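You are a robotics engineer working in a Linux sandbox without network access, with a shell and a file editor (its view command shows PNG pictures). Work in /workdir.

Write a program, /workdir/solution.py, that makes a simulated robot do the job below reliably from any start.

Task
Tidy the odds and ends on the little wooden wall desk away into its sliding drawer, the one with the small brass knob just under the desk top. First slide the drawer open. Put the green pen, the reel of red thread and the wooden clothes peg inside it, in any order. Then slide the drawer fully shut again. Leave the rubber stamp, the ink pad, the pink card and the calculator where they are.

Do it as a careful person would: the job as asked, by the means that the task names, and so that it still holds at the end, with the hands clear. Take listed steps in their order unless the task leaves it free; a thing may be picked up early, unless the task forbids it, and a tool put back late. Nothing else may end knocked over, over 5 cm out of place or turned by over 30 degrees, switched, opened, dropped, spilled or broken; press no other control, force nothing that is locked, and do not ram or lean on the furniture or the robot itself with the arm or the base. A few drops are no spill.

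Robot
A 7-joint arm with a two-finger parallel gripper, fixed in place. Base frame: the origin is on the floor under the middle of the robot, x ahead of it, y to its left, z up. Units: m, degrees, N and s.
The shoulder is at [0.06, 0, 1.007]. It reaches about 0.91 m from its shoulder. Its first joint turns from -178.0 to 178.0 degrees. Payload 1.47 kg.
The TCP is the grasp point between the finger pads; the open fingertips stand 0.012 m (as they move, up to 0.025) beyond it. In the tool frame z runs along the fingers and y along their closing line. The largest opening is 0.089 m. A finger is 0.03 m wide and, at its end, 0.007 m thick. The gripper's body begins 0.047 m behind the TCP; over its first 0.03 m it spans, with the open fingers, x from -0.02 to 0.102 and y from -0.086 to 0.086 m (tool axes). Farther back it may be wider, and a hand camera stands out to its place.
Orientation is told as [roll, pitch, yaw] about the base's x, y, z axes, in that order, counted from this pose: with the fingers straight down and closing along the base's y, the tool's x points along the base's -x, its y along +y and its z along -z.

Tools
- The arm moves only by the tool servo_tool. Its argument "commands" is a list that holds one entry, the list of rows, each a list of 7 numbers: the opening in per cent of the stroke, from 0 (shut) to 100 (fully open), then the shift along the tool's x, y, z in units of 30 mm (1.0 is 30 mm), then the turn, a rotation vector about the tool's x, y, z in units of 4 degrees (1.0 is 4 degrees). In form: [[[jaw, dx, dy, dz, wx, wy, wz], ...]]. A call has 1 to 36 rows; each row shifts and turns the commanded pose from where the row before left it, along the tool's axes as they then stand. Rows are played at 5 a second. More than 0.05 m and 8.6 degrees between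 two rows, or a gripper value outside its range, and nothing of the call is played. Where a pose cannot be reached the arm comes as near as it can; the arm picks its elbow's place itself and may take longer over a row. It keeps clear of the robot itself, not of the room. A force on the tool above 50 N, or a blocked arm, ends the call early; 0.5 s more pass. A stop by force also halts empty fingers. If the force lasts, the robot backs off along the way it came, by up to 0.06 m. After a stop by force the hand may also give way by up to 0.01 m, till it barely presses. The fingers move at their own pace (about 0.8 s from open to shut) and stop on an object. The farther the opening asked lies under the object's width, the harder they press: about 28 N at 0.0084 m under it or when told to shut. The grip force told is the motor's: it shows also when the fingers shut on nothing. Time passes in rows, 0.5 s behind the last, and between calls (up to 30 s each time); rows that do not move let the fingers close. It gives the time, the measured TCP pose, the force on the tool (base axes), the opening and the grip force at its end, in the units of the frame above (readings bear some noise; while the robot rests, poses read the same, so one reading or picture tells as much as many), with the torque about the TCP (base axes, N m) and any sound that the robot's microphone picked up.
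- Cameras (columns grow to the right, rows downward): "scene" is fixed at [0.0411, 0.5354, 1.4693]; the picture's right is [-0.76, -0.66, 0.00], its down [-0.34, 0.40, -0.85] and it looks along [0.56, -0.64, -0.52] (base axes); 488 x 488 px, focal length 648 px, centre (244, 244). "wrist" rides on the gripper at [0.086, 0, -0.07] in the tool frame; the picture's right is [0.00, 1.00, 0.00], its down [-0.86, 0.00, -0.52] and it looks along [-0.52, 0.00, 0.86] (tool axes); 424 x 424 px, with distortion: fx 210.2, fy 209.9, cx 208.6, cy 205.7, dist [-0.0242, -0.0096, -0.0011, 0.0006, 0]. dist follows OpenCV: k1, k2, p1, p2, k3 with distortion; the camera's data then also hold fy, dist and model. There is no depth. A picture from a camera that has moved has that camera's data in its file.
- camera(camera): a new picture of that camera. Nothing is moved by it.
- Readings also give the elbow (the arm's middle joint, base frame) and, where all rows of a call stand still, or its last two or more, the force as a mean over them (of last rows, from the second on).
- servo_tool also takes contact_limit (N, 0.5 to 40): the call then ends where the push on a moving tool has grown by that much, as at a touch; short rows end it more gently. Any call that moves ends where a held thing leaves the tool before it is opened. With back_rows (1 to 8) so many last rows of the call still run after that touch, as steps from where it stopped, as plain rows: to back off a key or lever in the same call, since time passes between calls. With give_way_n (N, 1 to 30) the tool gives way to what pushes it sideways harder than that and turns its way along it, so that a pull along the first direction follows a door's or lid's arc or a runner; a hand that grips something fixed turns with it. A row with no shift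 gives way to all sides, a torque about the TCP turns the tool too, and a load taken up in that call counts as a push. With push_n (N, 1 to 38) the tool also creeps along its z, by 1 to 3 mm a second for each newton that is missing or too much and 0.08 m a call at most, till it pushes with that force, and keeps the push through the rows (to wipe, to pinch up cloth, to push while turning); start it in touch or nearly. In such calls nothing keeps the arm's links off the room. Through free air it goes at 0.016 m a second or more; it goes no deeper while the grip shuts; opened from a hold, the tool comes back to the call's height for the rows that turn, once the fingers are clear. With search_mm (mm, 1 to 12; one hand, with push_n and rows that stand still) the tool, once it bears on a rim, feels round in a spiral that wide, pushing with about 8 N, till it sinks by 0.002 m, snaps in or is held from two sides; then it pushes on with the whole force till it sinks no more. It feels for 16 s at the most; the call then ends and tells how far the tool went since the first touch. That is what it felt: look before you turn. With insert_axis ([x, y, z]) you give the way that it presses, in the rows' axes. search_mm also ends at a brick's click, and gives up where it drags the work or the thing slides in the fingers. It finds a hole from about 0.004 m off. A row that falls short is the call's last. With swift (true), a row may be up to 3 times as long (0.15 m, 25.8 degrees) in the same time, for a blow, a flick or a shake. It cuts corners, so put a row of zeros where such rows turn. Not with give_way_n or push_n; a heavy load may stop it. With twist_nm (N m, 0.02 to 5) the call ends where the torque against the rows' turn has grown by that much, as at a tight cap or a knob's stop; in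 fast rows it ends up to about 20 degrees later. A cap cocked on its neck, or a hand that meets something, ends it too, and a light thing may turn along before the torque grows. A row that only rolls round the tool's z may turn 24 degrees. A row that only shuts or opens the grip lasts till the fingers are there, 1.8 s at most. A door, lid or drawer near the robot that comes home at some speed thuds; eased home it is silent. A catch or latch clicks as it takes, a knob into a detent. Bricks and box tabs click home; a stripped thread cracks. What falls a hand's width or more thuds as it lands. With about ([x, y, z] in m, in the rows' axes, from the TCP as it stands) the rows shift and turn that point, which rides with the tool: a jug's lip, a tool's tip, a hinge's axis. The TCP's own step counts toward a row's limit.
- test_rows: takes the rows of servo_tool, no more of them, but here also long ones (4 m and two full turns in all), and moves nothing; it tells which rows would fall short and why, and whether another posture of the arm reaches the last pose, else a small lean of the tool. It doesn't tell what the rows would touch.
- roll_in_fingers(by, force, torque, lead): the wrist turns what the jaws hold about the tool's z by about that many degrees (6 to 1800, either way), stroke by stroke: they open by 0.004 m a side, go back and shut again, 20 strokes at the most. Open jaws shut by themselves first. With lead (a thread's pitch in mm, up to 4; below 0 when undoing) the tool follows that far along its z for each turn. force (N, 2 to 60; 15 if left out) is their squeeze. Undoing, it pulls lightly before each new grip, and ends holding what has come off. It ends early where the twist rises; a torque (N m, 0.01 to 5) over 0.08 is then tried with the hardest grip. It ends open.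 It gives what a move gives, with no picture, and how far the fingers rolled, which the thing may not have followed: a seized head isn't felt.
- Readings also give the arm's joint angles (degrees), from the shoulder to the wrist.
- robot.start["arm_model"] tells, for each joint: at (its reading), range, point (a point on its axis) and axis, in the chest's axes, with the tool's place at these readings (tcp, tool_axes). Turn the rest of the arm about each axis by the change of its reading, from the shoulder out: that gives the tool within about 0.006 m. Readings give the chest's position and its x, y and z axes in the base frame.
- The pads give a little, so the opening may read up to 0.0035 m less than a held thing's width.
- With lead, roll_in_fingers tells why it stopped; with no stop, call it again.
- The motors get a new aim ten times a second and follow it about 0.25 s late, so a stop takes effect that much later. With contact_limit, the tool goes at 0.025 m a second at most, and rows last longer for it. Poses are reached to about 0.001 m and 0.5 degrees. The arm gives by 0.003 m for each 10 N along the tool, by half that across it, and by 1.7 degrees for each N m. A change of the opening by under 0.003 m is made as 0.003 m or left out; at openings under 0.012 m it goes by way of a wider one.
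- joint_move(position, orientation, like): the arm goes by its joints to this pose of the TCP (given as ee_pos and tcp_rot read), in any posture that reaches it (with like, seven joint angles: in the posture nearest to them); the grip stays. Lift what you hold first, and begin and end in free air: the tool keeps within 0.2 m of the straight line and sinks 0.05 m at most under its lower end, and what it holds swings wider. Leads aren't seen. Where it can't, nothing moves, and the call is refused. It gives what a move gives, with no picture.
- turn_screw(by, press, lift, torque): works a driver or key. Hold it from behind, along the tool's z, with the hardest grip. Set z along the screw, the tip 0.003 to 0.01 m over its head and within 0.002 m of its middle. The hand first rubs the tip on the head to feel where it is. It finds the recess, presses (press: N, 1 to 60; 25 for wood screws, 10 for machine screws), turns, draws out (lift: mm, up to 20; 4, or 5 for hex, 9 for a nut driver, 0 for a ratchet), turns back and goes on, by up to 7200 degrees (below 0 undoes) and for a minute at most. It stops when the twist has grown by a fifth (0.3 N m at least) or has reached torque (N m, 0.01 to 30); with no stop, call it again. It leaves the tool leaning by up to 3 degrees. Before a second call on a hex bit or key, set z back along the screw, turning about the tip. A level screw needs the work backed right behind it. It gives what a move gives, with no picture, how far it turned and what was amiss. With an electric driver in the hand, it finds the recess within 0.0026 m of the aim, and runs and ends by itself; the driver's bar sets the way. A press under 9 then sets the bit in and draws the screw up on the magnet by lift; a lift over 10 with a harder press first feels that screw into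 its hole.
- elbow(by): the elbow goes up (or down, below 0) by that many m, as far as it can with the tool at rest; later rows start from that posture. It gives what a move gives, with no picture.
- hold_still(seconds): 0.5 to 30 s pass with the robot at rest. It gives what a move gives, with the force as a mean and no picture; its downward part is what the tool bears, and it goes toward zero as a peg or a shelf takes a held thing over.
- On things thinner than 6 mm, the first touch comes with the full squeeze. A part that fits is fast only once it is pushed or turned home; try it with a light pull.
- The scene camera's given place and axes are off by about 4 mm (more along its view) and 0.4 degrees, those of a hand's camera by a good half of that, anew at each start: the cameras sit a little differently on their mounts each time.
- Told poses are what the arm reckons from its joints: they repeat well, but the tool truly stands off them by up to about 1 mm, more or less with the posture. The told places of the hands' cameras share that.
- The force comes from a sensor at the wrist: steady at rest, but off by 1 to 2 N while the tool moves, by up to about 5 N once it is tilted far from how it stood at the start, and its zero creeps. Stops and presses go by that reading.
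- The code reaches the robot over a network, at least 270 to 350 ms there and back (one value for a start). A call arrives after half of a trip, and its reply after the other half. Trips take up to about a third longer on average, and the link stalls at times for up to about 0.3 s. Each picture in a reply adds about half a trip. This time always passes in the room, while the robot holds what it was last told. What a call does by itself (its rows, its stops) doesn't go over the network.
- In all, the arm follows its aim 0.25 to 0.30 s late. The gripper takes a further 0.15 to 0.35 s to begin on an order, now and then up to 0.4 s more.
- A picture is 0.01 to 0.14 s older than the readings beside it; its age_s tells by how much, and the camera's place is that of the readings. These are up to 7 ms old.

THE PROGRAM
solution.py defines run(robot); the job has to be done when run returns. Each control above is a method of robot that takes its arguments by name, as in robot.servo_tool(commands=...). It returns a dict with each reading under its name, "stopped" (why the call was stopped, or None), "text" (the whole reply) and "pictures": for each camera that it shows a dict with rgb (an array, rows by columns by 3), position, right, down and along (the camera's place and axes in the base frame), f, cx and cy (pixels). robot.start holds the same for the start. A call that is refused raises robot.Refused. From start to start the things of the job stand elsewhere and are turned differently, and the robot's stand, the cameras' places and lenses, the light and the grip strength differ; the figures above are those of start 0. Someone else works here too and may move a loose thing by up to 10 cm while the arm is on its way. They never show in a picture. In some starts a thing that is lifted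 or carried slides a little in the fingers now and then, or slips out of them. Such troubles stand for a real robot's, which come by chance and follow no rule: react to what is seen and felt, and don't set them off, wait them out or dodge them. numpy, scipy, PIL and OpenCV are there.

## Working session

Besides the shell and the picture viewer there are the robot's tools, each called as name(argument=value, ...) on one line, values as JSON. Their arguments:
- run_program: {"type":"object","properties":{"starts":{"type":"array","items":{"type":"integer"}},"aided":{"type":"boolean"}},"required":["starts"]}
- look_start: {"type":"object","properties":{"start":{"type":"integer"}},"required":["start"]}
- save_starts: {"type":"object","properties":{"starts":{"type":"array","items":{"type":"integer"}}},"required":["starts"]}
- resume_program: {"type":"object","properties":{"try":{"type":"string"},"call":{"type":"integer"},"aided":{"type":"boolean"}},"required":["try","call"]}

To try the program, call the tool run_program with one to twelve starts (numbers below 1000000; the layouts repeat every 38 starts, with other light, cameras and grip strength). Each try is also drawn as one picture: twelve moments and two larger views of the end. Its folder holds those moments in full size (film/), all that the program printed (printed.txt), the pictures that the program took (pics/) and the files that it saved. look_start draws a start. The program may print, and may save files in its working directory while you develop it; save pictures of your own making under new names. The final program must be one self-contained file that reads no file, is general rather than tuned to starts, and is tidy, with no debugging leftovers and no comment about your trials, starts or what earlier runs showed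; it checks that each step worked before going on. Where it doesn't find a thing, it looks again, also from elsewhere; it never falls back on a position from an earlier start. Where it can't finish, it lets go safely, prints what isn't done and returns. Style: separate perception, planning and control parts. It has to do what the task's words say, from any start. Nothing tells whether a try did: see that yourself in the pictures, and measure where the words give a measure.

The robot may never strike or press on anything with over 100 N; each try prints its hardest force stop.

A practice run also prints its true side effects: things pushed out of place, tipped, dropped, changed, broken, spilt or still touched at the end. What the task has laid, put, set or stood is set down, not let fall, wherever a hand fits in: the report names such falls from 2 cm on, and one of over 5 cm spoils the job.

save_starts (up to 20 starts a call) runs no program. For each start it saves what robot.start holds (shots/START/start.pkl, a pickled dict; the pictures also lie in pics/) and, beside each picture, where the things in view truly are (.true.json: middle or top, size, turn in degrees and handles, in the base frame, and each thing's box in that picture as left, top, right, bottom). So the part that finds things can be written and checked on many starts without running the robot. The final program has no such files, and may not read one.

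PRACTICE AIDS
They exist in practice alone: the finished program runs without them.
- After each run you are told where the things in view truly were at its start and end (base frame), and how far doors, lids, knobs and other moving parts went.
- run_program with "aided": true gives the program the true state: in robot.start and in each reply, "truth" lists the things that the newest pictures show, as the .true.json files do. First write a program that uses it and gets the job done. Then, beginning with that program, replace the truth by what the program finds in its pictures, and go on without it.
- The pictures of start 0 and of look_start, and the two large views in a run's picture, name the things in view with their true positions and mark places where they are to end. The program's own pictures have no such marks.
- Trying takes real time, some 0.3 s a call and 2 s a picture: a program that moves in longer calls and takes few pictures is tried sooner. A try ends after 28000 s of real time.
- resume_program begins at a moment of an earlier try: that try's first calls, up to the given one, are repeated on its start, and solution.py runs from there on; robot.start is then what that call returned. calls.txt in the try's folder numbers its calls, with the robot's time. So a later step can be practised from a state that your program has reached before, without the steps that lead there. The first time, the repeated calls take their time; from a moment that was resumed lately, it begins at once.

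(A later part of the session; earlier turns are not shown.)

run_program(starts=[40,41,44,52,56], aided=true)

```text
start 40: the program ran to its end; ended at 334 s after 163 calls; force stops 0; side effects: reel red was dropped, not set down; thread reel was let fall 9 cm into its place; picture: runs/017_start40/film.png
truly, at the start (base frame, m): order desk drawer middle [0.673, 0.07, 0.782], slid to 0.0 (shut 0.0, open 0.203); pen middle [0.62, -0.03, 0.865], turned -80.0 degrees; thread reel middle [0.62, 0.09, 0.88], turned 0.0 degrees; clothes peg middle [0.62, 0.17, 0.865], turned 0.0 degrees; ceiling fan regulator middle [0.809, 0.15, 1.25], turned to 0.0 degrees (shut 0.0, open 240.0); work light switch middle [0.839, 0.31, 1.25], turned to 7.0 degrees (shut -7.0, open 7.0); wash room light switch middle [0.839, 0.27, 1.25], turned to 7.0 degrees (shut -7.0, open 7.0)
truly, at the end (base frame, m): order desk drawer middle [0.673, 0.07, 0.782], slid to -0.0 (shut 0.0, open 0.203); index card middle [0.735, 0.025, 0.867], turned 90.0 degrees; ink pad middle [0.78, 0.14, 0.868], turned -90.0 degrees; calculator middle [0.76, -0.09, 0.87], turned -84.0 degrees; rubber stamp middle [0.79, 0.26, 0.899], turned -90.0 degrees; ceiling fan regulator middle [0.809, 0.15, 1.25], turned to 0.0 degrees (shut 0.0, open 240.0)
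truly, parts that move: order desk drawer slides from 0 (shut) to 203 (open) mm: 0 at the start, 0 to 191.7 on the way, -0 at the end; ceiling fan regulator turns from 0 (shut) to 240 (open) degrees: 0 at the start, 0 to 0 on the way, 0 at the end; work light switch turns from -7 (shut) to 7 (open) degrees: 7 at the start, 7 to 7 on the way, 7 at the end; wash room light switch turns from -7 (shut) to 7 (open) degrees: 7 at the start, 7 to 7 on the way, 7 at the end; sink light switch turns from -7 (shut) to 7 (open) degrees: -7 at the start, -7 to -7 on the way, -7 at the end
dropped pen pen [34, -96, 76] -84/72;  peg [64, 101, 75] 0/0; reel [64, 21, 90] 0/0
dropped  peg pen [-88, -105, -22] -90/72;  peg [48, 103, 75] 9/0; reel [64, 21, 90] 0/0
dropped reel pen [-88, -105, -22] -90/72;  peg [-53, -6, -23] 90/0; reel [-12, 35, -13] 90/90
after pen [-88, -105, -22] -90/72;  peg [-53, -6, -23] 90/0; reel [-12, 35, -13] 90/90
left [] shut True

start 41: the program ran to its end; ended at 299 s after 157 calls; force stops 0; side effects: peg was dropped, not set down; clothes peg was let fall 11 cm into its place; picture: runs/017_start41/film.png
truly, at the start (base frame, m): order desk drawer middle [0.773, 0.12, 0.782], slid to 0.0 (shut 0.0, open 0.203); pen middle [0.72, 0.02, 0.865], turned -80.0 degrees; thread reel middle [0.72, 0.14, 0.88], turned 0.0 degrees; clothes peg middle [0.72, 0.22, 0.865], turned 0.0 degrees
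truly, at the end (base frame, m): order desk drawer middle [0.773, 0.12, 0.782], slid to -0.0 (shut 0.0, open 0.203); index card middle [0.835, 0.075, 0.867], turned 90.0 degrees; ink pad middle [0.88, 0.19, 0.868], turned -90.0 degrees; calculator middle [0.86, -0.04, 0.87], turned -84.0 degrees; rubber stamp middle [0.89, 0.31, 0.899], turned -90.0 degrees
truly, parts that move: order desk drawer slides from 0 (shut) to 203 (open) mm: 0 at the start, 0 to 187.7 on the way, -0 at the end; wash room light switch turns from -7 (shut) to 7 (open) degrees: 7 at the start, 7 to 7 on the way, 7 at the end; work light switch turns from -7 (shut) to 7 (open) degrees: 7 at the start, 7 to 7 on the way, 7 at the end
dropped pen pen [27, -104, 70] -76/108;  peg [64, 100, 69] 0/0; reel [64, 20, 84] 0/0
dropped  peg pen [-89, -102, -28] -90/108;  peg [-42, 35, -29] 156/180; reel [64, 20, 84] 0/0
dropped reel pen [-81, -102, -29] -90/179;  peg [-40, 38, -29] 157/180; reel [-106, -170, -19] -81/90
after pen [-81, -102, -29] -90/179;  peg [-40, 38, -29] 157/180; reel [-106, -170, -19] -81/90
left [] shut True

start 44: the program ran to its end; ended at 389 s after 183 calls; force stops 0; side effects: none; picture: runs/017_start44/film.png
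truly, at the start (base frame, m): order desk drawer middle [0.723, 0.07, 0.782], slid to 0.0 (shut 0.0, open 0.203); pen middle [0.67, -0.03, 0.865], turned -80.0 degrees; thread reel middle [0.67, 0.09, 0.88], turned 0.0 degrees; clothes peg middle [0.67, 0.17, 0.865], turned 0.0 degrees
truly, at the end (base frame, m): order desk drawer middle [0.723, 0.07, 0.782], slid to 0.0 (shut 0.0, open 0.203); index card middle [0.785, 0.025, 0.867], turned 90.0 degrees; ink pad middle [0.83, 0.14, 0.868], turned -90.0 degrees; calculator middle [0.81, -0.09, 0.87], turned -84.0 degrees; rubber stamp middle [0.84, 0.26, 0.899], turned -90.0 degrees
truly, parts that move: order desk drawer slides from 0 (shut) to 203 (open) mm: 0 at the start, 0 to 189.4 on the way, 0 at the end
dropped pen pen [55, -100, 70] -80/0;  peg [65, 100, 70] -0/0; reel [64, 20, 85] -0/0
dropped  peg pen [-89, -102, -28] -90/0;  peg [52, 99, 70] 10/0; reel [64, 20, 85] -0/0
dropped reel pen [-89, -102, -28] -90/0;  peg [-54, -8, -28] 90/0; reel [41, 81, 80] 8/90
after pen [-89, -102, -28] -90/0;  peg [-54, -8, -28] 90/0; reel [-87, 48, -12] -23/65
left [] shut True

start 52: the program ran to its end; ended at 335 s after 170 calls; force stops 0; side effects: order pen was dropped, not set down; pen was let fall 12 cm into its place; picture: runs/017_start52/film.png
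truly, at the start (base frame, m): order desk drawer middle [0.723, 0.07, 0.782], slid to 0.0 (shut 0.0, open 0.203); pen middle [0.67, -0.03, 0.865], turned -80.0 degrees; thread reel middle [0.67, 0.09, 0.88], turned 0.0 degrees; clothes peg middle [0.67, 0.17, 0.865], turned 0.0 degrees
truly, at the end (base frame, m): order desk drawer middle [0.723, 0.07, 0.782], slid to 0.0 (shut 0.0, open 0.203); index card middle [0.785, 0.025, 0.867], turned 90.0 degrees; ink pad middle [0.83, 0.14, 0.868], turned -90.0 degrees; calculator middle [0.81, -0.09, 0.87], turned -84.0 degrees; rubber stamp middle [0.84, 0.26, 0.899], turned -90.0 degrees; ceiling fan regulator middle [0.859, 0.15, 1.25], turned to 0.0 degrees (shut 0.0, open 240.0)
truly, parts that move: order desk drawer slides from 0 (shut) to 203 (open) mm: 0 at the start, 0 to 189.6 on the way, 0 at the end; ceiling fan regulator turns from 0 (shut) to 240 (open) degrees: 0 at the start, 0 to 0 on the way, 0 at the end; wash room light switch turns from -7 (shut) to 7 (open) degrees: 7 at the start, 7 to 7 on the way, 7 at the end; work light switch turns from -7 (shut) to 7 (open) degrees: 7 at the start, 7 to 7 on the way, 7 at the end; sink light switch turns from -7 (shut) to 7 (open) degrees: -7 at the start, -7 to -7 on the way, -7 at the end
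dropped pen pen [-34, -100, -27] -86/54;  peg [64, 100, 72] 0/0; reel [64, 20, 87] 0/0
dropped  peg pen [-34, -100, -27] -86/54;  peg [40, 104, 72] 19/0; reel [64, 20, 87] 0/0
dropped reel pen [-34, -100, -27] -86/54;  peg [-62, 2, -26] 90/0; reel [57, -41, 82] -3/90
after pen [-34, -100, -27] -86/54;  peg [-62, 2, -26] 90/0; reel [-85, -55, -16] 0/90
left [] shut True

start 56: the program ran to its end; ended at 387 s after 218 calls; force stops 0; side effects: order pen was dropped, not set down; reel red was dropped, not set down; pen was let fall 6 cm into its place; thread reel was let fall 14 cm into its place; picture: runs/017_start56/film.png
truly, at the start (base frame, m): order desk drawer middle [0.723, 0.17, 0.782], slid to 0.0 (shut 0.0, open 0.203); pen middle [0.67, 0.07, 0.865], turned -80.0 degrees; thread reel middle [0.67, 0.19, 0.88], turned 0.0 degrees; clothes peg middle [0.67, 0.27, 0.865], turned 0.0 degrees
truly, at the end (base frame, m): order desk drawer middle [0.723, 0.17, 0.782], slid to 0.0 (shut 0.0, open 0.203); clothes peg middle [0.675, 0.22, 0.865], turned -19.0 degrees; index card middle [0.785, 0.125, 0.867], turned 90.0 degrees; ink pad middle [0.83, 0.24, 0.868], turned -90.0 degrees; calculator middle [0.81, 0.01, 0.87], turned -84.0 degrees; rubber stamp middle [0.84, 0.36, 0.899], turned -90.0 degrees
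truly, parts that move: order desk drawer slides from 0 (shut) to 203 (open) mm: 0 at the start, 0 to 188.1 on the way, 0 at the end
dropped pen pen [-22, -116, -26] -89/54;  peg [65, 99, 73] -0/0; reel [65, 19, 88] -0/0
dropped  peg pen [-22, -116, -26] -89/54;  peg [42, 98, 73] -15/0; reel [65, 19, 88] -0/0
dropped reel pen [-22, -116, -26] -89/54;  peg [70, 49, 73] -19/0; reel [-7, 41, -15] -13/90
after pen [-22, -116, -26] -89/54;  peg [70, 49, 73] -19/0; reel [-7, 41, -15] -13/90
left ['clothes peg'] shut True
```

```bash
cd /workdir; ls; ls runs | tail -20; wc -l dev/parts/*.py; cat dev/mk.sh; cat dev/lg.sh
```

```text
dev
mont.py
pics
runs
shots
solution.py
start0
summ.py
014_start48
014_start7
014_start86
015_start10
015_start45
015_start48
015_start55
015_start7
015_start9
016_start38
016_start39
016_start45
016_start47
016_start51
016_start55
017_start40
017_start41
017_start44
017_start52
017_start56
  159 dev/parts/0_head.py
   71 dev/parts/1a_view.py
   80 dev/parts/1b_find.py
  170 dev/parts/1c_things.py
  225 dev/parts/2_plan.py
  131 dev/parts/3_ctrl.py
  363 dev/parts/4_job.py
 1199 total
#!/bin/bash
cd /workdir/dev
python3 - "$@" <<'PY'
import sys
s='\n\n\n'.join(open('parts/'+p).read().strip('\n') for p in ['0_head.py','1a_view.py','1b_find.py','1c_things.py','2_plan.py','3_ctrl.py','4_job.py'])+'\n'
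open('final.py','w').write(s)
for extra in sys.argv[1:]: s+='\n\n'+open(extra).read()
open('../solution.py','w').write(s)
PY
python3 -m pyflakes final.py 2>/dev/null; python3 -c "import ast;ast.parse(open('/workdir/solution.py').read())"; wc -l ../solution.py
#!/bin/bash
sed -n "$2p" $1/log.txt | sed -E 's/ q \[[^]]*\]//; s/stopped in row ([0-9]+): the force on the.*ask /STOP\1 /; s/\] \[[^]]*\] F/] F/; s/every row is in reach/ok/' | cut -c1-${3:-150}
```

```bash
cd /workdir; cat dev/parts/4_job.py
```

```text
# ======================================================================================
# The job
# ======================================================================================

TRIES = 4
KNOB_OPENING = 0.046
SHUT_WITHIN = 0.002


class Unfinished(Exception):
    """A step that could not be done."""


def find_desk(arm):
    """Set the arm's frame to the desk's; the hand ends in front of the knob."""
    views = [arm.view(picture, camera) for camera, picture in arm.reading["pictures"].items()]
    base, ahead = arm.frame, arm.outward(arm.pose)
    for swing in (None, 0.0, 35.0, -35.0, 70.0, -70.0):
        if swing is not None:
            arm.frame = base
            arm.swing_to(search_pose(ahead + swing, arm.shoulder))
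            views += [arm.look(), arm.look("scene")]
        desk = guess_desk(views)
        if desk and any(measure_desk(arm, desk, *viewpoint) for viewpoint in DESK_VIEWS):
            return
    raise Unfinished("the desk with the brass knob was not found")


def measure_desk(arm, desk, place, lean):
    """Refine a guessed frame by the desk's edges and three sights of the knob, if all are had."""
    arm.frame, arm.jaw = desk, STROKE
    arm.swing_to(view_pose(place, lean, arm.shoulder))
    view = arm.look()
    desk = guess_desk([view]) or desk
    sights = [knob_sight(view, desk.origin, 0.08)]
    if sights[0] is None:
        return False
    arm.frame = Frame(meeting_point(sights, desk.origin[2]), desk_yaw(view, desk))
    arm.jaw = KNOB_OPENING
    arm.move(winding_pose(arm.shoulder))
    for pose in (knob_lookout(0.0, arm.shoulder), knob_approach(knob_pose(0.0, KNOB_LEAN, arm.shoulder))):
        arm.move(pose)
        sights.append(knob_sight(arm.look(), arm.frame.origin, 0.03))
        if sights[-1] is None:
            arm.rise()
            return False
        arm.frame = replace(arm.frame, origin=meeting_point(sights, desk.origin[2]))
    return True


class Drawer:
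    """Works the drawer by its knob."""

    def __init__(self, arm):
        self.arm = arm
        self.out = 0.0
        self.drag = 0.0         # the force that it takes to slide

    @property
    def is_far_out(self):
        return self.out > UPRIGHT_FROM - 0.01

    @property
    def held_knob(self):
        pose = self.arm.pose
        return pose.position + pose.axes @ KNOB_IN_TOOL

    def feel_home(self):
        """Settle the depth of the desk's frame by a touch on the shut drawer."""
        arm = self.arm
        arm.move(knob_pose(0.004, KNOB_LEAN, arm.shoulder), step=SLOW, guard=6)
        error = self.feel_front()
        if abs(error) < 0.012:
            arm.frame = replace(arm.frame, origin=arm.frame.to_base([-error, 0.0, 0.0]))

    def feel_front(self):
        """Touch the drawer's front with the open fingertips; gives how far out it is."""
        arm = self.arm
        arm.shift([0.025, 0.0, 0.0], step=CREEP, guard=3)
        return DRAWER_FRONT - arm.pose.position[0] - tip_corners(arm.pose, arm.opening)[:, 0].max()

    def open(self):
        for turn in np.multiply(WEDGE_TURNS, free_side(self.arm.shoulder)):
            if self.take_knob() and (self.is_far_out or self.pull(UPRIGHT_FROM, turn) and self.regrip(0.0)):
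                self.pull(OPEN_AIM, turn)
            self.leave_knob()
            if self.out > OPEN_ENOUGH:
                return
        raise Unfinished("the drawer did not open")

    def shut(self):
        """Tells whether the drawer was felt to come home and is seen to be there."""
        self.arm.jaw = KNOB_OPENING
        self.arm.move(winding_pose(self.arm.shoulder))
        self.sight_knob()
        for _ in range(2):
            if (self.take_knob()
                    and (not self.is_far_out or self.slide(UPRIGHT_FROM) and self.regrip(KNOB_LEAN))
                    and self.slide(0.012)):
                self.press_home()
            self.leave_knob()
            if self.out < SHUT_WITHIN:
                return True
        return False

    def take_knob(self):
        arm = self.arm
        pose = knob_pose(self.out, 0.0 if self.is_far_out else KNOB_LEAN, arm.shoulder)
        arm.jaw = KNOB_OPENING
        if arm.is_at(pose, 0.01):
            arm.move(pose, step=SLOW)
        else:
            arm.move(knob_approach(pose))
            arm.move(pose, step=SLOW, guard=6)
        if not (arm.is_at(pose, 0.008) and self.grip_knob()):
            return False
        arm.frame = replace(arm.frame, origin=arm.frame.to_base([0.0, self.held_knob[1], 0.0]))
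        return True

    def grip_knob(self):
        self.arm.grip(0.0)
        self.arm.shift(self.arm.relief())
        return self.arm.holds(KNOB_WIDTH)

    def regrip(self, lean):
        arm = self.arm
        arm.shift(arm.relief())
        pose = knob_pose(self.out, lean, arm.shoulder)
        pose = replace(pose, position=self.held_knob - pose.axes @ KNOB_IN_TOOL)
        arm.grip(KNOB_WIDTH + 0.013)
        arm.move(pose, step=SLOW, turn=4.0)
        return self.grip_knob()

    def pull(self, goal, turn):
        arm = self.arm
        arm.move(wedged(arm.pose, turn), step=SLOW, turn=4.0)
        has_slid = self.slide(goal)
        arm.move(wedged(arm.pose, -turn).shifted(arm.relief() * [1, 0, 1]), step=SLOW, turn=4.0)
        return has_slid

    def slide(self, goal):
        """Slide in short strokes, giving way to the height of the runners between them."""
        arm = self.arm
        strokes = int(np.ceil(abs(goal - self.out) / 0.04))
        for left in range(strokes, 0, -1):
            stroke = arm.relief() * UP + [(self.out - goal) / left, 0.0, 0.0]
            ran = arm.shift(stroke, step=SLOW, guard=40 if left == strokes else 15)
            self.out = -self.held_knob[0]
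            if not (ran and arm.holds()):
                return False
            self.drag = max(self.drag, abs(arm.force[0]))
        return True

    def press_home(self):
        arm = self.arm
        limit = float(np.clip(self.drag + 10 + arm.force[0], 10, 40))
        arm.shift([self.out + 0.022, 0.0, 0.0], step=0.7 * CREEP, guard=limit)
        arm.grip(KNOB_OPENING)
        arm.shift([-0.003, 0.0, 0.0])
        self.out = max(self.feel_front(), 0.0)

    def leave_knob(self):
        arm = self.arm
        arm.shift(arm.relief())
        arm.grip(KNOB_OPENING)
        arm.move(knob_approach(arm.pose), step=STEADY)
        self.sight_knob()

    def sight_knob(self):
        """Look from above whether the drawer is as far out as the hand felt."""
        arm = self.arm
        for out in (self.out, self.out - 0.06, self.out + 0.06):
            out = float(np.clip(out, 0.0, OPEN_AIM))
            arm.move(knob_lookout(out, arm.shoulder))
            sight = knob_sight(arm.look().within(arm.frame), np.array([-out, 0.0, 0.0]), 0.05)
            knob = meeting_point([sight], 0.0) if sight else None
            if sight and abs(knob[1]) < 0.015:
                if abs(knob[0] + self.out) > 0.012:
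                    self.out = max(-knob[0], 0.0)
                return
        raise Unfinished("the knob can't be seen any more")


class Tidier:
    """Keeps track of the things and moves them from the desk top into the open drawer."""

    def __init__(self, arm, drawer):
        self.arm, self.drawer = arm, drawer
        self.things = {}        # where each was last seen or left
        self.clutter = {}       # what else lies on each surface
        self.is_carrying = False

    def lying_on(self, level):
        return [self.things[name] for name in SIZES
                if name in self.things and abs(self.things[name].foot[2] - level) < 0.03]

    @property
    def left_out(self):
        inside = [thing.name for thing in self.lying_on(FLOOR_Z)]
        return [name for name in SIZES if name not in inside]

    def tidy(self):
        tries = Counter()
        while True:
            self.survey()
            waiting = [thing for thing in self.lying_on(TOP_Z) if tries[thing.name] < TRIES]
            if not waiting:
                return
            tries[waiting[0].name] += 1
            thing = self.pick_up(waiting[0])
            if thing:
                self.carry_in(thing)
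            self.arm.rise()

    def survey(self):
        """Find the things anew. One that was set down in the drawer and shows nowhere is still there."""
        overviews = [self.look_at(level, *viewpoint) for level, viewpoint in OVERVIEWS.items()]
        surfaces, closer = list(overviews), list(CLOSER_VIEWS)
        for name in SIZES:
            is_inside = name not in self.left_out
            thing = find_thing(name, surfaces)
            while thing is None and closer:
                surfaces.append(self.look_at(*closer.pop(0)))
                thing = find_thing(name, surfaces[-1:])
            if thing:
                self.things[name] = thing
            elif not is_inside:
                self.things.pop(name, None)
        self.clutter = {surface.level: surface.clutter(self.lying_on(surface.level)) for surface in overviews}

    def look_at(self, level, place, lean):
        arm = self.arm
        pose = view_pose(place, lean, arm.shoulder)
        arm.jaw = STROKE
        arm.move(pose)
        if arm.is_twisted and pose.position[2] > CLEAR_Z + 0.03:
            arm.straighten(pose)
        return Surface(arm.look().within(arm.frame), level, self.drawer.out)

    def look_for(self, thing):
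        return find_again(thing, Surface(self.arm.look().within(self.arm.frame), TOP_Z, self.drawer.out))

    def room(self, level, thing):
        others = [other for other in self.lying_on(level) if other.name != thing.name]
        return room_around(level, self.clutter[level], others, self.drawer.out)

    def reachable_grasp(self, thing, reserve):
        """The best grasp with the least lean that leaves the arm this reserve of reach."""
        arm, room = self.arm, self.room(TOP_Z, thing)
        for lean in (0.0, 7.0, 14.0, 22.0, 30.0):
            grasp = best_grasp(thing, room, arm.shoulder, lean)
            farther = grasp.pose.shifted(reserve * about_z(arm.outward(grasp.pose))[:, 0])
            if arm.can_reach(*grasp_approach(farther, arm.shoulder), farther):
                break
        return grasp

    def pick_up(self, thing):
        """Grip the thing. It may get moved, so it is looked at from above and again before the grip.

        Gives the thing as it lay when gripped, or None."""
        arm, reserve = self.arm, 0.015
        for _ in range(TRIES):
            grasp = self.reachable_grasp(thing, reserve)
            approach = grasp_approach(grasp.pose, arm.shoulder)
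            arm.jaw = grasp.opening
            arm.move(*approach)
            if not arm.is_at(approach[-1], 0.01):
                reserve += 0.02
                continue
            seen = self.look_for(thing)
            if seen is None:
                return None
            if not has_moved(thing, seen):
                grasp, thing = grasp.following(thing, seen), seen
                landed = (arm.move(grasp.pose.backed_off(HOVER - 0.008), grasp.pose.backed_off(0.009),
                                   step=SLOW, guard=4) and self.touch_down())
                seen = self.look_for(thing) or thing
                if landed and not has_moved(thing, seen) and self.close_on(seen, grasp):
                    return seen
                arm.move(grasp.pose.backed_off(HOVER), step=2 * SLOW)
            thing = seen
        return None

    def touch_down(self):
        """Sink until the fingertips touch. Tells whether it is the desk top that they touch."""
        arm = self.arm
        arm.move(arm.pose.backed_off(-0.018), step=CREEP, guard=3)
        return abs(arm.pose.position[2] - tip_depth(arm.pose, arm.opening) - TOP_Z) < 0.0085

    def close_on(self, thing, grasp):
        arm, width = self.arm, thing.size[1]
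        if tip_depth(arm.pose, arm.opening) > tip_depth(arm.pose, width) + 0.001:
            arm.grip(width + 0.007)         # fingers that close along a slope rise off the desk
            self.touch_down()
        arm.shift(UP * (0.001 + max(tip_depth(arm.pose, width) - tip_depth(arm.pose, arm.opening), 0.0)))
        arm.grip(0.0)
        if arm.holds(width):
            return True
        arm.grip(grasp.opening)
        return False

    def carry_in(self, thing):
        """Set the gripped thing down in the drawer or, if its way is blocked, back on the desk."""
        arm, hold = self.arm, self.arm.pose
        goals = set_down_options(thing, hold, self.room(FLOOR_Z, thing), self.drawer.out)
        goal = next((goal for goal in goals if arm.can_reach(goal.shifted(0.12 * UP), goal)), goals[0])
        lifted, corner, over = carry_route(thing, hold, goal, self.room(TOP_Z, thing))
        self.is_carrying = True
        del self.things[thing.name]
        if (arm.move(lifted, step=2 * SLOW) and arm.holds() and arm.move(corner, over, step=STEADY)
                and arm.holds() and arm.is_at(over, 0.01) and self.lower(goal)):
            self.things[thing.name] = as_carried(thing, hold, goal)
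        elif arm.holds():
            arm.shift(UP * (lifted.position[2] - arm.pose.position[2]), step=2 * SLOW)
            if arm.move(lifted, step=STEADY):
                self.lower(hold)
        self.let_go()

    def lower(self, goal):
        """Lower the held thing until it bears. Tells whether it does so at the goal's height."""
        arm = self.arm
        if arm.move(goal.shifted(0.012 * UP), step=SLOW, guard=4) and arm.holds():
            arm.move(goal.shifted(-0.015 * UP), step=CREEP, guard=3)
        if arm.holds() and arm.pose.position[2] > goal.position[2] + 0.005:
            arm.move(goal.shifted(-0.005 * UP), step=2 * CREEP, guard=9)    # levels a tilted thing
        self.is_carrying = arm.pose.position[2] > goal.position[2] + 0.015
        return arm.holds() and not self.is_carrying

    def let_go(self):
        """Open the fingers and draw back; what still hangs in them is first brought down to bear."""
        arm = self.arm
        if self.is_carrying and arm.holds():
            arm.shift(-0.16 * UP, step=SLOW, guard=6)
        self.is_carrying = False
        if arm.holds():
            arm.grip(min(arm.opening + 0.013, STROKE))
        arm.move(arm.pose.backed_off(0.05), step=2 * SLOW)


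def run(robot):
    arm = Arm(robot)
    drawer = Drawer(arm)
    tidier = Tidier(arm, drawer)
    is_shut = False
    try:
        find_desk(arm)
        drawer.feel_home()
        for _ in range(2):      # a drawer that won't shut is opened again to see to its contents
            drawer.open()
            tidier.tidy()
            is_shut = drawer.shut()
            if is_shut:
                break
        arm.shift([-0.08, 0.0, 0.10])
    except (Unfinished, robot.Refused) as trouble:
        print(f"Stopped: {trouble}.")
        tidier.let_go()
    for name in tidier.left_out:
        print(f"Not done: the {name} is not known to be in the drawer.")
    if not is_shut:
        print("Not done: the drawer has not been shut.")
    elif not tidier.left_out:
        print("Done: the pen, the clothes peg and the thread reel are in the shut drawer.")
```

```bash
cd /workdir; cat dev/parts/0_head.py dev/parts/1a_view.py dev/parts/1b_find.py
```

```text
"""Put the pen, the thread reel and the clothes peg away in the drawer of the wall desk.

Parts, in order: geometry, perception (pictures to places), planning (places to hand poses),
control (hand poses to robot calls) and the job, which ties them together.

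Places are given in the desk frame: its origin is the middle of the knob's head with the drawer
shut, x points into the desk, y to the left and z up. Units are metres, degrees and newtons.
"""
import copy
import itertools
from collections import Counter
from dataclasses import dataclass, field, replace

import cv2
import numpy as np
from scipy.spatial.transform import Rotation

# ======================================================================================
# Geometry
# ======================================================================================

# Build of the desk.
DESK_HEIGHT = 0.86          # a first guess, until the knob has been seen from two sides
TOP_Z = 0.065
TOP_FRONT, TOP_BACK, TOP_HALF_WIDTH = 0.014, 0.304, 0.245
FLOOR_Z, RIM_Z, DRAWER_FRONT = -0.033, 0.040, 0.018
INNER_FRONT, INNER_BACK, INNER_HALF_WIDTH = 0.035, 0.245, 0.200
KNOB_WIDTH = 0.021

# Length, width and height of the things as they lie or stand, in the order they are put away.
SIZES = {
    "pen": (0.142, 0.011, 0.010),
    "clothes peg": (0.072, 0.013, 0.010),
    "thread reel": (0.029, 0.029, 0.040),
}
REEL_ON_SIDE = (0.040, 0.029, 0.029)

# Build of the hand.
STROKE = 0.089
FINGERS_DOWN = np.diag([-1.0, 1.0, -1.0])
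CAMERA_BOX = ((0.070, 0.116), (-0.022, 0.022), (-0.100, -0.060))
UP = np.array([0.0, 0.0, 1.0])


def about_z(degrees):
    cos, sin = np.cos(np.radians(degrees)), np.sin(np.radians(degrees))
    return np.array([[cos, -sin, 0.0], [sin, cos, 0.0], [0.0, 0.0, 1.0]])


def bearing(vector):
    return np.degrees(np.arctan2(vector[1], vector[0]))


def wrapped(angle, middle=0.0, period=360.0):
    """The equivalent of the angle that lies nearest to middle."""
    return (angle - middle + period / 2) % period - period / 2 + middle


def tip_reach(opening):
    """How far the fingertips stand beyond the TCP: they swing forward as they close."""
    return np.sqrt(0.055 ** 2 - (opening / 2 - 0.009) ** 2) - 0.030


def box_corners(xs, ys, zs):
    return np.array(list(itertools.product(xs, ys, zs)))


def box_points(xs, ys, zs, step=0.01):
    """Points on the faces of a box."""
    spans = [np.linspace(a, b, int(np.ceil(abs(b - a) / step)) + 1) for a, b in (xs, ys, zs)]
    points = box_corners(*spans)
    return points[((points == points.min(0)) | (points == points.max(0))).any(1)]


def desk_boxes(out):
    """The parts that can hide the drawer's floor, as boxes (x, y and z spans)."""
    front, wide = INNER_FRONT - out, INNER_HALF_WIDTH + 0.015
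    return [((TOP_FRONT, TOP_BACK), (-TOP_HALF_WIDTH, TOP_HALF_WIDTH), (RIM_Z, TOP_Z)),
            ((DRAWER_FRONT - out, front), (-wide, wide), (FLOOR_Z, RIM_Z)),
            ((front, TOP_FRONT), (INNER_HALF_WIDTH, wide), (FLOOR_Z, RIM_Z)),
            ((front, TOP_FRONT), (-wide, -INNER_HALF_WIDTH), (FLOOR_Z, RIM_Z))]


def hand_boxes(opening):
    """The hand's body and fingers as boxes (x, y and z spans) in the tool frame."""
    gap, tip = opening / 2, tip_reach(opening)
    boxes = [((-0.022, 0.022), (-0.056, 0.056), (-0.080, -0.047)),
             ((-0.056, 0.040), (-0.056, 0.056), (-0.150, -0.080))]
    for side in (-1, 1):
        for outer, near, far in ((0.008, 0.0, 0.020), (0.014, 0.020, 0.036),
                                 (0.026, 0.036, 0.050), (0.040, 0.050, 0.075)):
            boxes.append(((-0.015, 0.015), (side * gap, side * (gap + outer)), (tip - far, tip - near)))
    return boxes


@dataclass
class Frame:
    """An upright frame, given in the base frame."""
    origin: np.ndarray
    yaw: float

    def to_base(self, points):
        return np.asarray(points, float) @ about_z(self.yaw).T + self.origin

    def from_base(self, points):
        return (np.asarray(points, float) - self.origin) @ about_z(self.yaw)


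@dataclass
class Pose:
    """A pose of the tool: turned by yaw from fingers-down, then leant so that the fingers point
    along the level vector lean, by as many degrees as that vector is long."""
    position: np.ndarray
    yaw: float = 0.0
    lean: np.ndarray = field(default_factory=lambda: np.zeros(3))

    def __post_init__(self):
        self.position = np.asarray(self.position, float)
        self.lean = np.asarray(self.lean, float)

    @classmethod
    def from_axes(cls, position, axes):
        level = axes[:, 2] * [1, 1, 0]
        size = np.linalg.norm(level)
        pose = cls(position, 0.0, level / max(size, 1e-9) * np.degrees(np.arctan2(size, -axes[2, 2])))
        pose.yaw = bearing((pose.swing.T @ axes @ FINGERS_DOWN)[:, 0])
        return pose

    @property
    def swing(self):
        return Rotation.from_rotvec(np.cross(self.lean, UP), degrees=True).as_matrix()

    @property
    def axes(self):
        return self.swing @ about_z(self.yaw) @ FINGERS_DOWN

    def shifted(self, by):
        return replace(self, position=self.position + by)

    def backed_off(self, distance):
        return self.shifted(-distance * self.axes[:, 2])

    def towards(self, other, part):
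        return Pose(self.position + part * (other.position - self.position),
                    self.yaw + part * (other.yaw - self.yaw),
                    self.lean + part * (other.lean - self.lean))


@dataclass
class Thing:
    """Where a thing is: the middle of its footprint, and the bearing of its length."""
    name: str
    foot: np.ndarray
    yaw: float
    size: tuple

    @property
    def is_round(self):
        return self.size[0] == self.size[1]
# ======================================================================================
# Perception
# ======================================================================================

WOOD = (0.39, 0.28)         # redness and yellowness of the desk
OUT_OF_SIGHT = -1000.0      # the pixel of a point outside the lens's field
NEARBY = 0.13               # how far from its last place a thing is looked for in a close view
PLAN_STEP = 0.002
PLAN = np.dstack(np.meshgrid(np.arange(-0.24, 0.36, PLAN_STEP), np.arange(-0.32, 0.32, PLAN_STEP),
                             indexing="ij"))


def paint_hull(layer, pixels, value):
    pixels = np.rint(pixels[pixels[:, 0] > OUT_OF_SIGHT]).astype(np.int32)
    if len(pixels):
        cv2.fillConvexPoly(layer, cv2.convexHull(pixels), value)


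class View:
    """A picture and its camera.

    Colours are held as logarithms, which change little with the light: redness (red over green),
    yellowness (green over blue) and brightness."""

    def __init__(self, picture):
        self.position = np.array(picture["position"], float)
        self.axes = np.array([picture["right"], picture["down"], picture["along"]], float)
        self.focal = np.array([picture["f"], picture.get("fy", picture["f"])])
        self.centre = np.array([picture["cx"], picture["cy"]])
        self.distortion = np.array(picture.get("dist", np.zeros(5)), float)
        rgb = cv2.GaussianBlur(np.asarray(picture["rgb"], np.float32), (0, 0), 0.8) + 4.0
        red, green, blue = np.moveaxis(rgb, -1, 0)
        self.colour = np.log(np.dstack([red / green, green / blue, rgb.mean(-1)]))
        self.clear = np.ones(rgb.shape[:2], np.float32)

    def within(self, frame):
        """The same view with the camera's place told in this frame instead of the base frame."""
        view = copy.copy(self)
        view.position, view.axes = frame.from_base(self.position), self.axes @ about_z(frame.yaw)
        return view

    def project(self, points):
        x, y, depth = np.moveaxis((np.asarray(points, float) - self.position) @ self.axes.T, -1, 0)
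        inside = np.hypot(x, y) < 1.7 * depth
        x, y = np.where(inside, [x, y], 0.0) / np.where(inside, depth, 1.0)
        k1, k2, p1, p2, k3 = self.distortion
        r2 = x * x + y * y
        radial = 1 + r2 * (k1 + r2 * (k2 + r2 * k3))
        bent = np.stack([x * radial + 2 * p1 * x * y + p2 * (r2 + 2 * x * x),
                         y * radial + 2 * p2 * x * y + p1 * (r2 + 2 * y * y)], -1)
        return np.where(inside[..., None], bent * self.focal + self.centre, OUT_OF_SIGHT)

    def ray(self, pixel):
        level = cv2.undistortPoints(((pixel - self.centre) / self.focal).reshape(1, 1, 2),
                                    np.eye(3), self.distortion)
        ray = np.append(level, 1.0) @ self.axes
        return ray / np.linalg.norm(ray)

    def hide(self, solids):
        """Leave out what lies behind these convex solids, each given by points."""
        for solid in solids:
            paint_hull(self.clear, self.project(solid), 0.0)

    def sample(self, layer, places, z):
        """A layer of the picture at a grid of places at this height; zero where nothing is seen."""
        pixels = self.project(np.dstack([places, np.full(places.shape[:2], z)])).astype(np.float32)
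        clear = self.clear if layer.ndim == 2 else self.clear[..., None]
        return cv2.remap((layer * clear).astype(np.float32), pixels, None, cv2.INTER_LINEAR)

    def sees(self, places, z):
        return self.sample(self.clear, places, z) > 0.99
def ramp(values, low, high):
    return np.clip((values - low) / (high - low), 0.0, 1.0)


def grid(xs, ys, step):
    return np.dstack(np.meshgrid(np.arange(*xs, step), np.arange(*ys, step), indexing="ij"))


def is_wood(colour, tolerance):
    return np.linalg.norm(colour[..., :2] - WOOD, axis=-1) < tolerance


def guess_desk(views):
    """The desk's frame to a few centimetres, or None.

    Seen from above, the desk is a wooden oblong with a pink card on it and a blue wall behind."""
    step, corner = 0.01, np.array([-0.12, -0.32])
    x, y = np.moveaxis(grid((corner[0], 0.41), (corner[1], 0.325), step), -1, 0)
    top = (x > TOP_FRONT) & (x < TOP_BACK) & (np.abs(y) < TOP_HALF_WIDTH)
    wall = x >= TOP_BACK
    pattern = np.dstack([1.5 * top - 0.5 * wall - 0.5, 1.0 * wall - top, 8.0 * top - 4.0]) / top.sum()
    layers = []
    for view in views:
        redness, yellowness, brightness = np.moveaxis(view.colour, -1, 0)
        layers.append(np.dstack([is_wood(view.colour, 0.16) & (brightness > 2.6) & (brightness < 4.7),
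                                 (redness < -0.18) & (yellowness < -0.1) & (yellowness > -0.5),
                                 (redness > 0.4) & (yellowness < -0.02) & (brightness > 3.5)]))
    places = grid((0.1, 1.35), (-0.8, 0.8), step)
    best, desk = 0.0, None
    for yaw in np.arange(-180.0, 180.0, 3.0):
        turned = places @ about_z(yaw)[:2, :2].T
        plan = sum(view.sample(layer, turned, DESK_HEIGHT) for view, layer in zip(views, layers))
        scores = cv2.matchTemplate(plan, pattern.astype(np.float32), cv2.TM_CCORR)
        if scores.max() > best:
            best, cell = scores.max(), np.unravel_index(scores.argmax(), scores.shape)
            desk = Frame(about_z(yaw) @ [*(places[cell] - corner), DESK_HEIGHT - TOP_Z], yaw)
    return desk if best > 0.6 else None


def desk_yaw(view, desk):
    """The bearing of the desk's x axis: the one at which the long edges run straight across."""
    places = grid((-0.15, 0.15), (-0.2, 0.2), 0.001)

    def sharpness(yaw):
        turned = places @ about_z(yaw)[:2, :2].T + desk.origin[:2]
        seen = view.sees(turned, desk.origin[2] + TOP_Z)
        steps = np.diff(view.sample(view.colour, turned, desk.origin[2] + TOP_Z), axis=0)
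        return np.square((steps * (seen[1:] & seen[:-1])[..., None]).sum(1)).sum()

    yaw = max(desk.yaw + np.arange(-20.0, 20.1, 1.0), key=sharpness)
    return max(yaw + np.arange(-1.0, 1.01, 0.1), key=sharpness)


def knob_sight(view, expected, within):
    """The ray from the camera to the head of the brass knob near the expected place, or None."""
    redness, yellowness, brightness = np.moveaxis(view.colour, -1, 0)
    wood = np.median(view.colour[is_wood(view.colour, 0.2) & (view.clear > 0)], axis=0)
    brass = (ramp(yellowness - wood[1], 0.15, 0.35) * ramp(redness - wood[0], -0.4, -0.25) * view.clear)
    scale = view.focal[0] / ((expected - view.position) @ view.axes[2])
    radius = abs(scale) * KNOB_WIDTH / 2
    rows, columns = np.indices(brass.shape)
    pixels = np.dstack([columns, rows])
    near = np.linalg.norm(pixels - view.project(expected), axis=-1) < within * scale
    fullness = (cv2.GaussianBlur(brass, (0, 0), radius * 0.6) - cv2.GaussianBlur(brass, (0, 0), radius * 2)) * near
    if fullness.max() < 0.15:
        return None
    peak = pixels[np.unravel_index(fullness.argmax(), fullness.shape)]
    weights = brass * (np.linalg.norm(pixels - peak, axis=-1) < 1.2 * radius)
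    return view.position, view.ray((pixels * weights[..., None]).sum((0, 1)) / weights.sum())


def meeting_point(sights, height):
    """The point nearest to the rays; where they leave it open, it is taken to be at this height."""
    normal, target = 0.03 * np.outer(UP, UP), 0.03 * height * UP
    for origin, ray in sights:
        across = np.eye(3) - np.outer(ray, ray)
        normal, target = normal + across, target + across @ origin
    return np.linalg.solve(normal, target)
```

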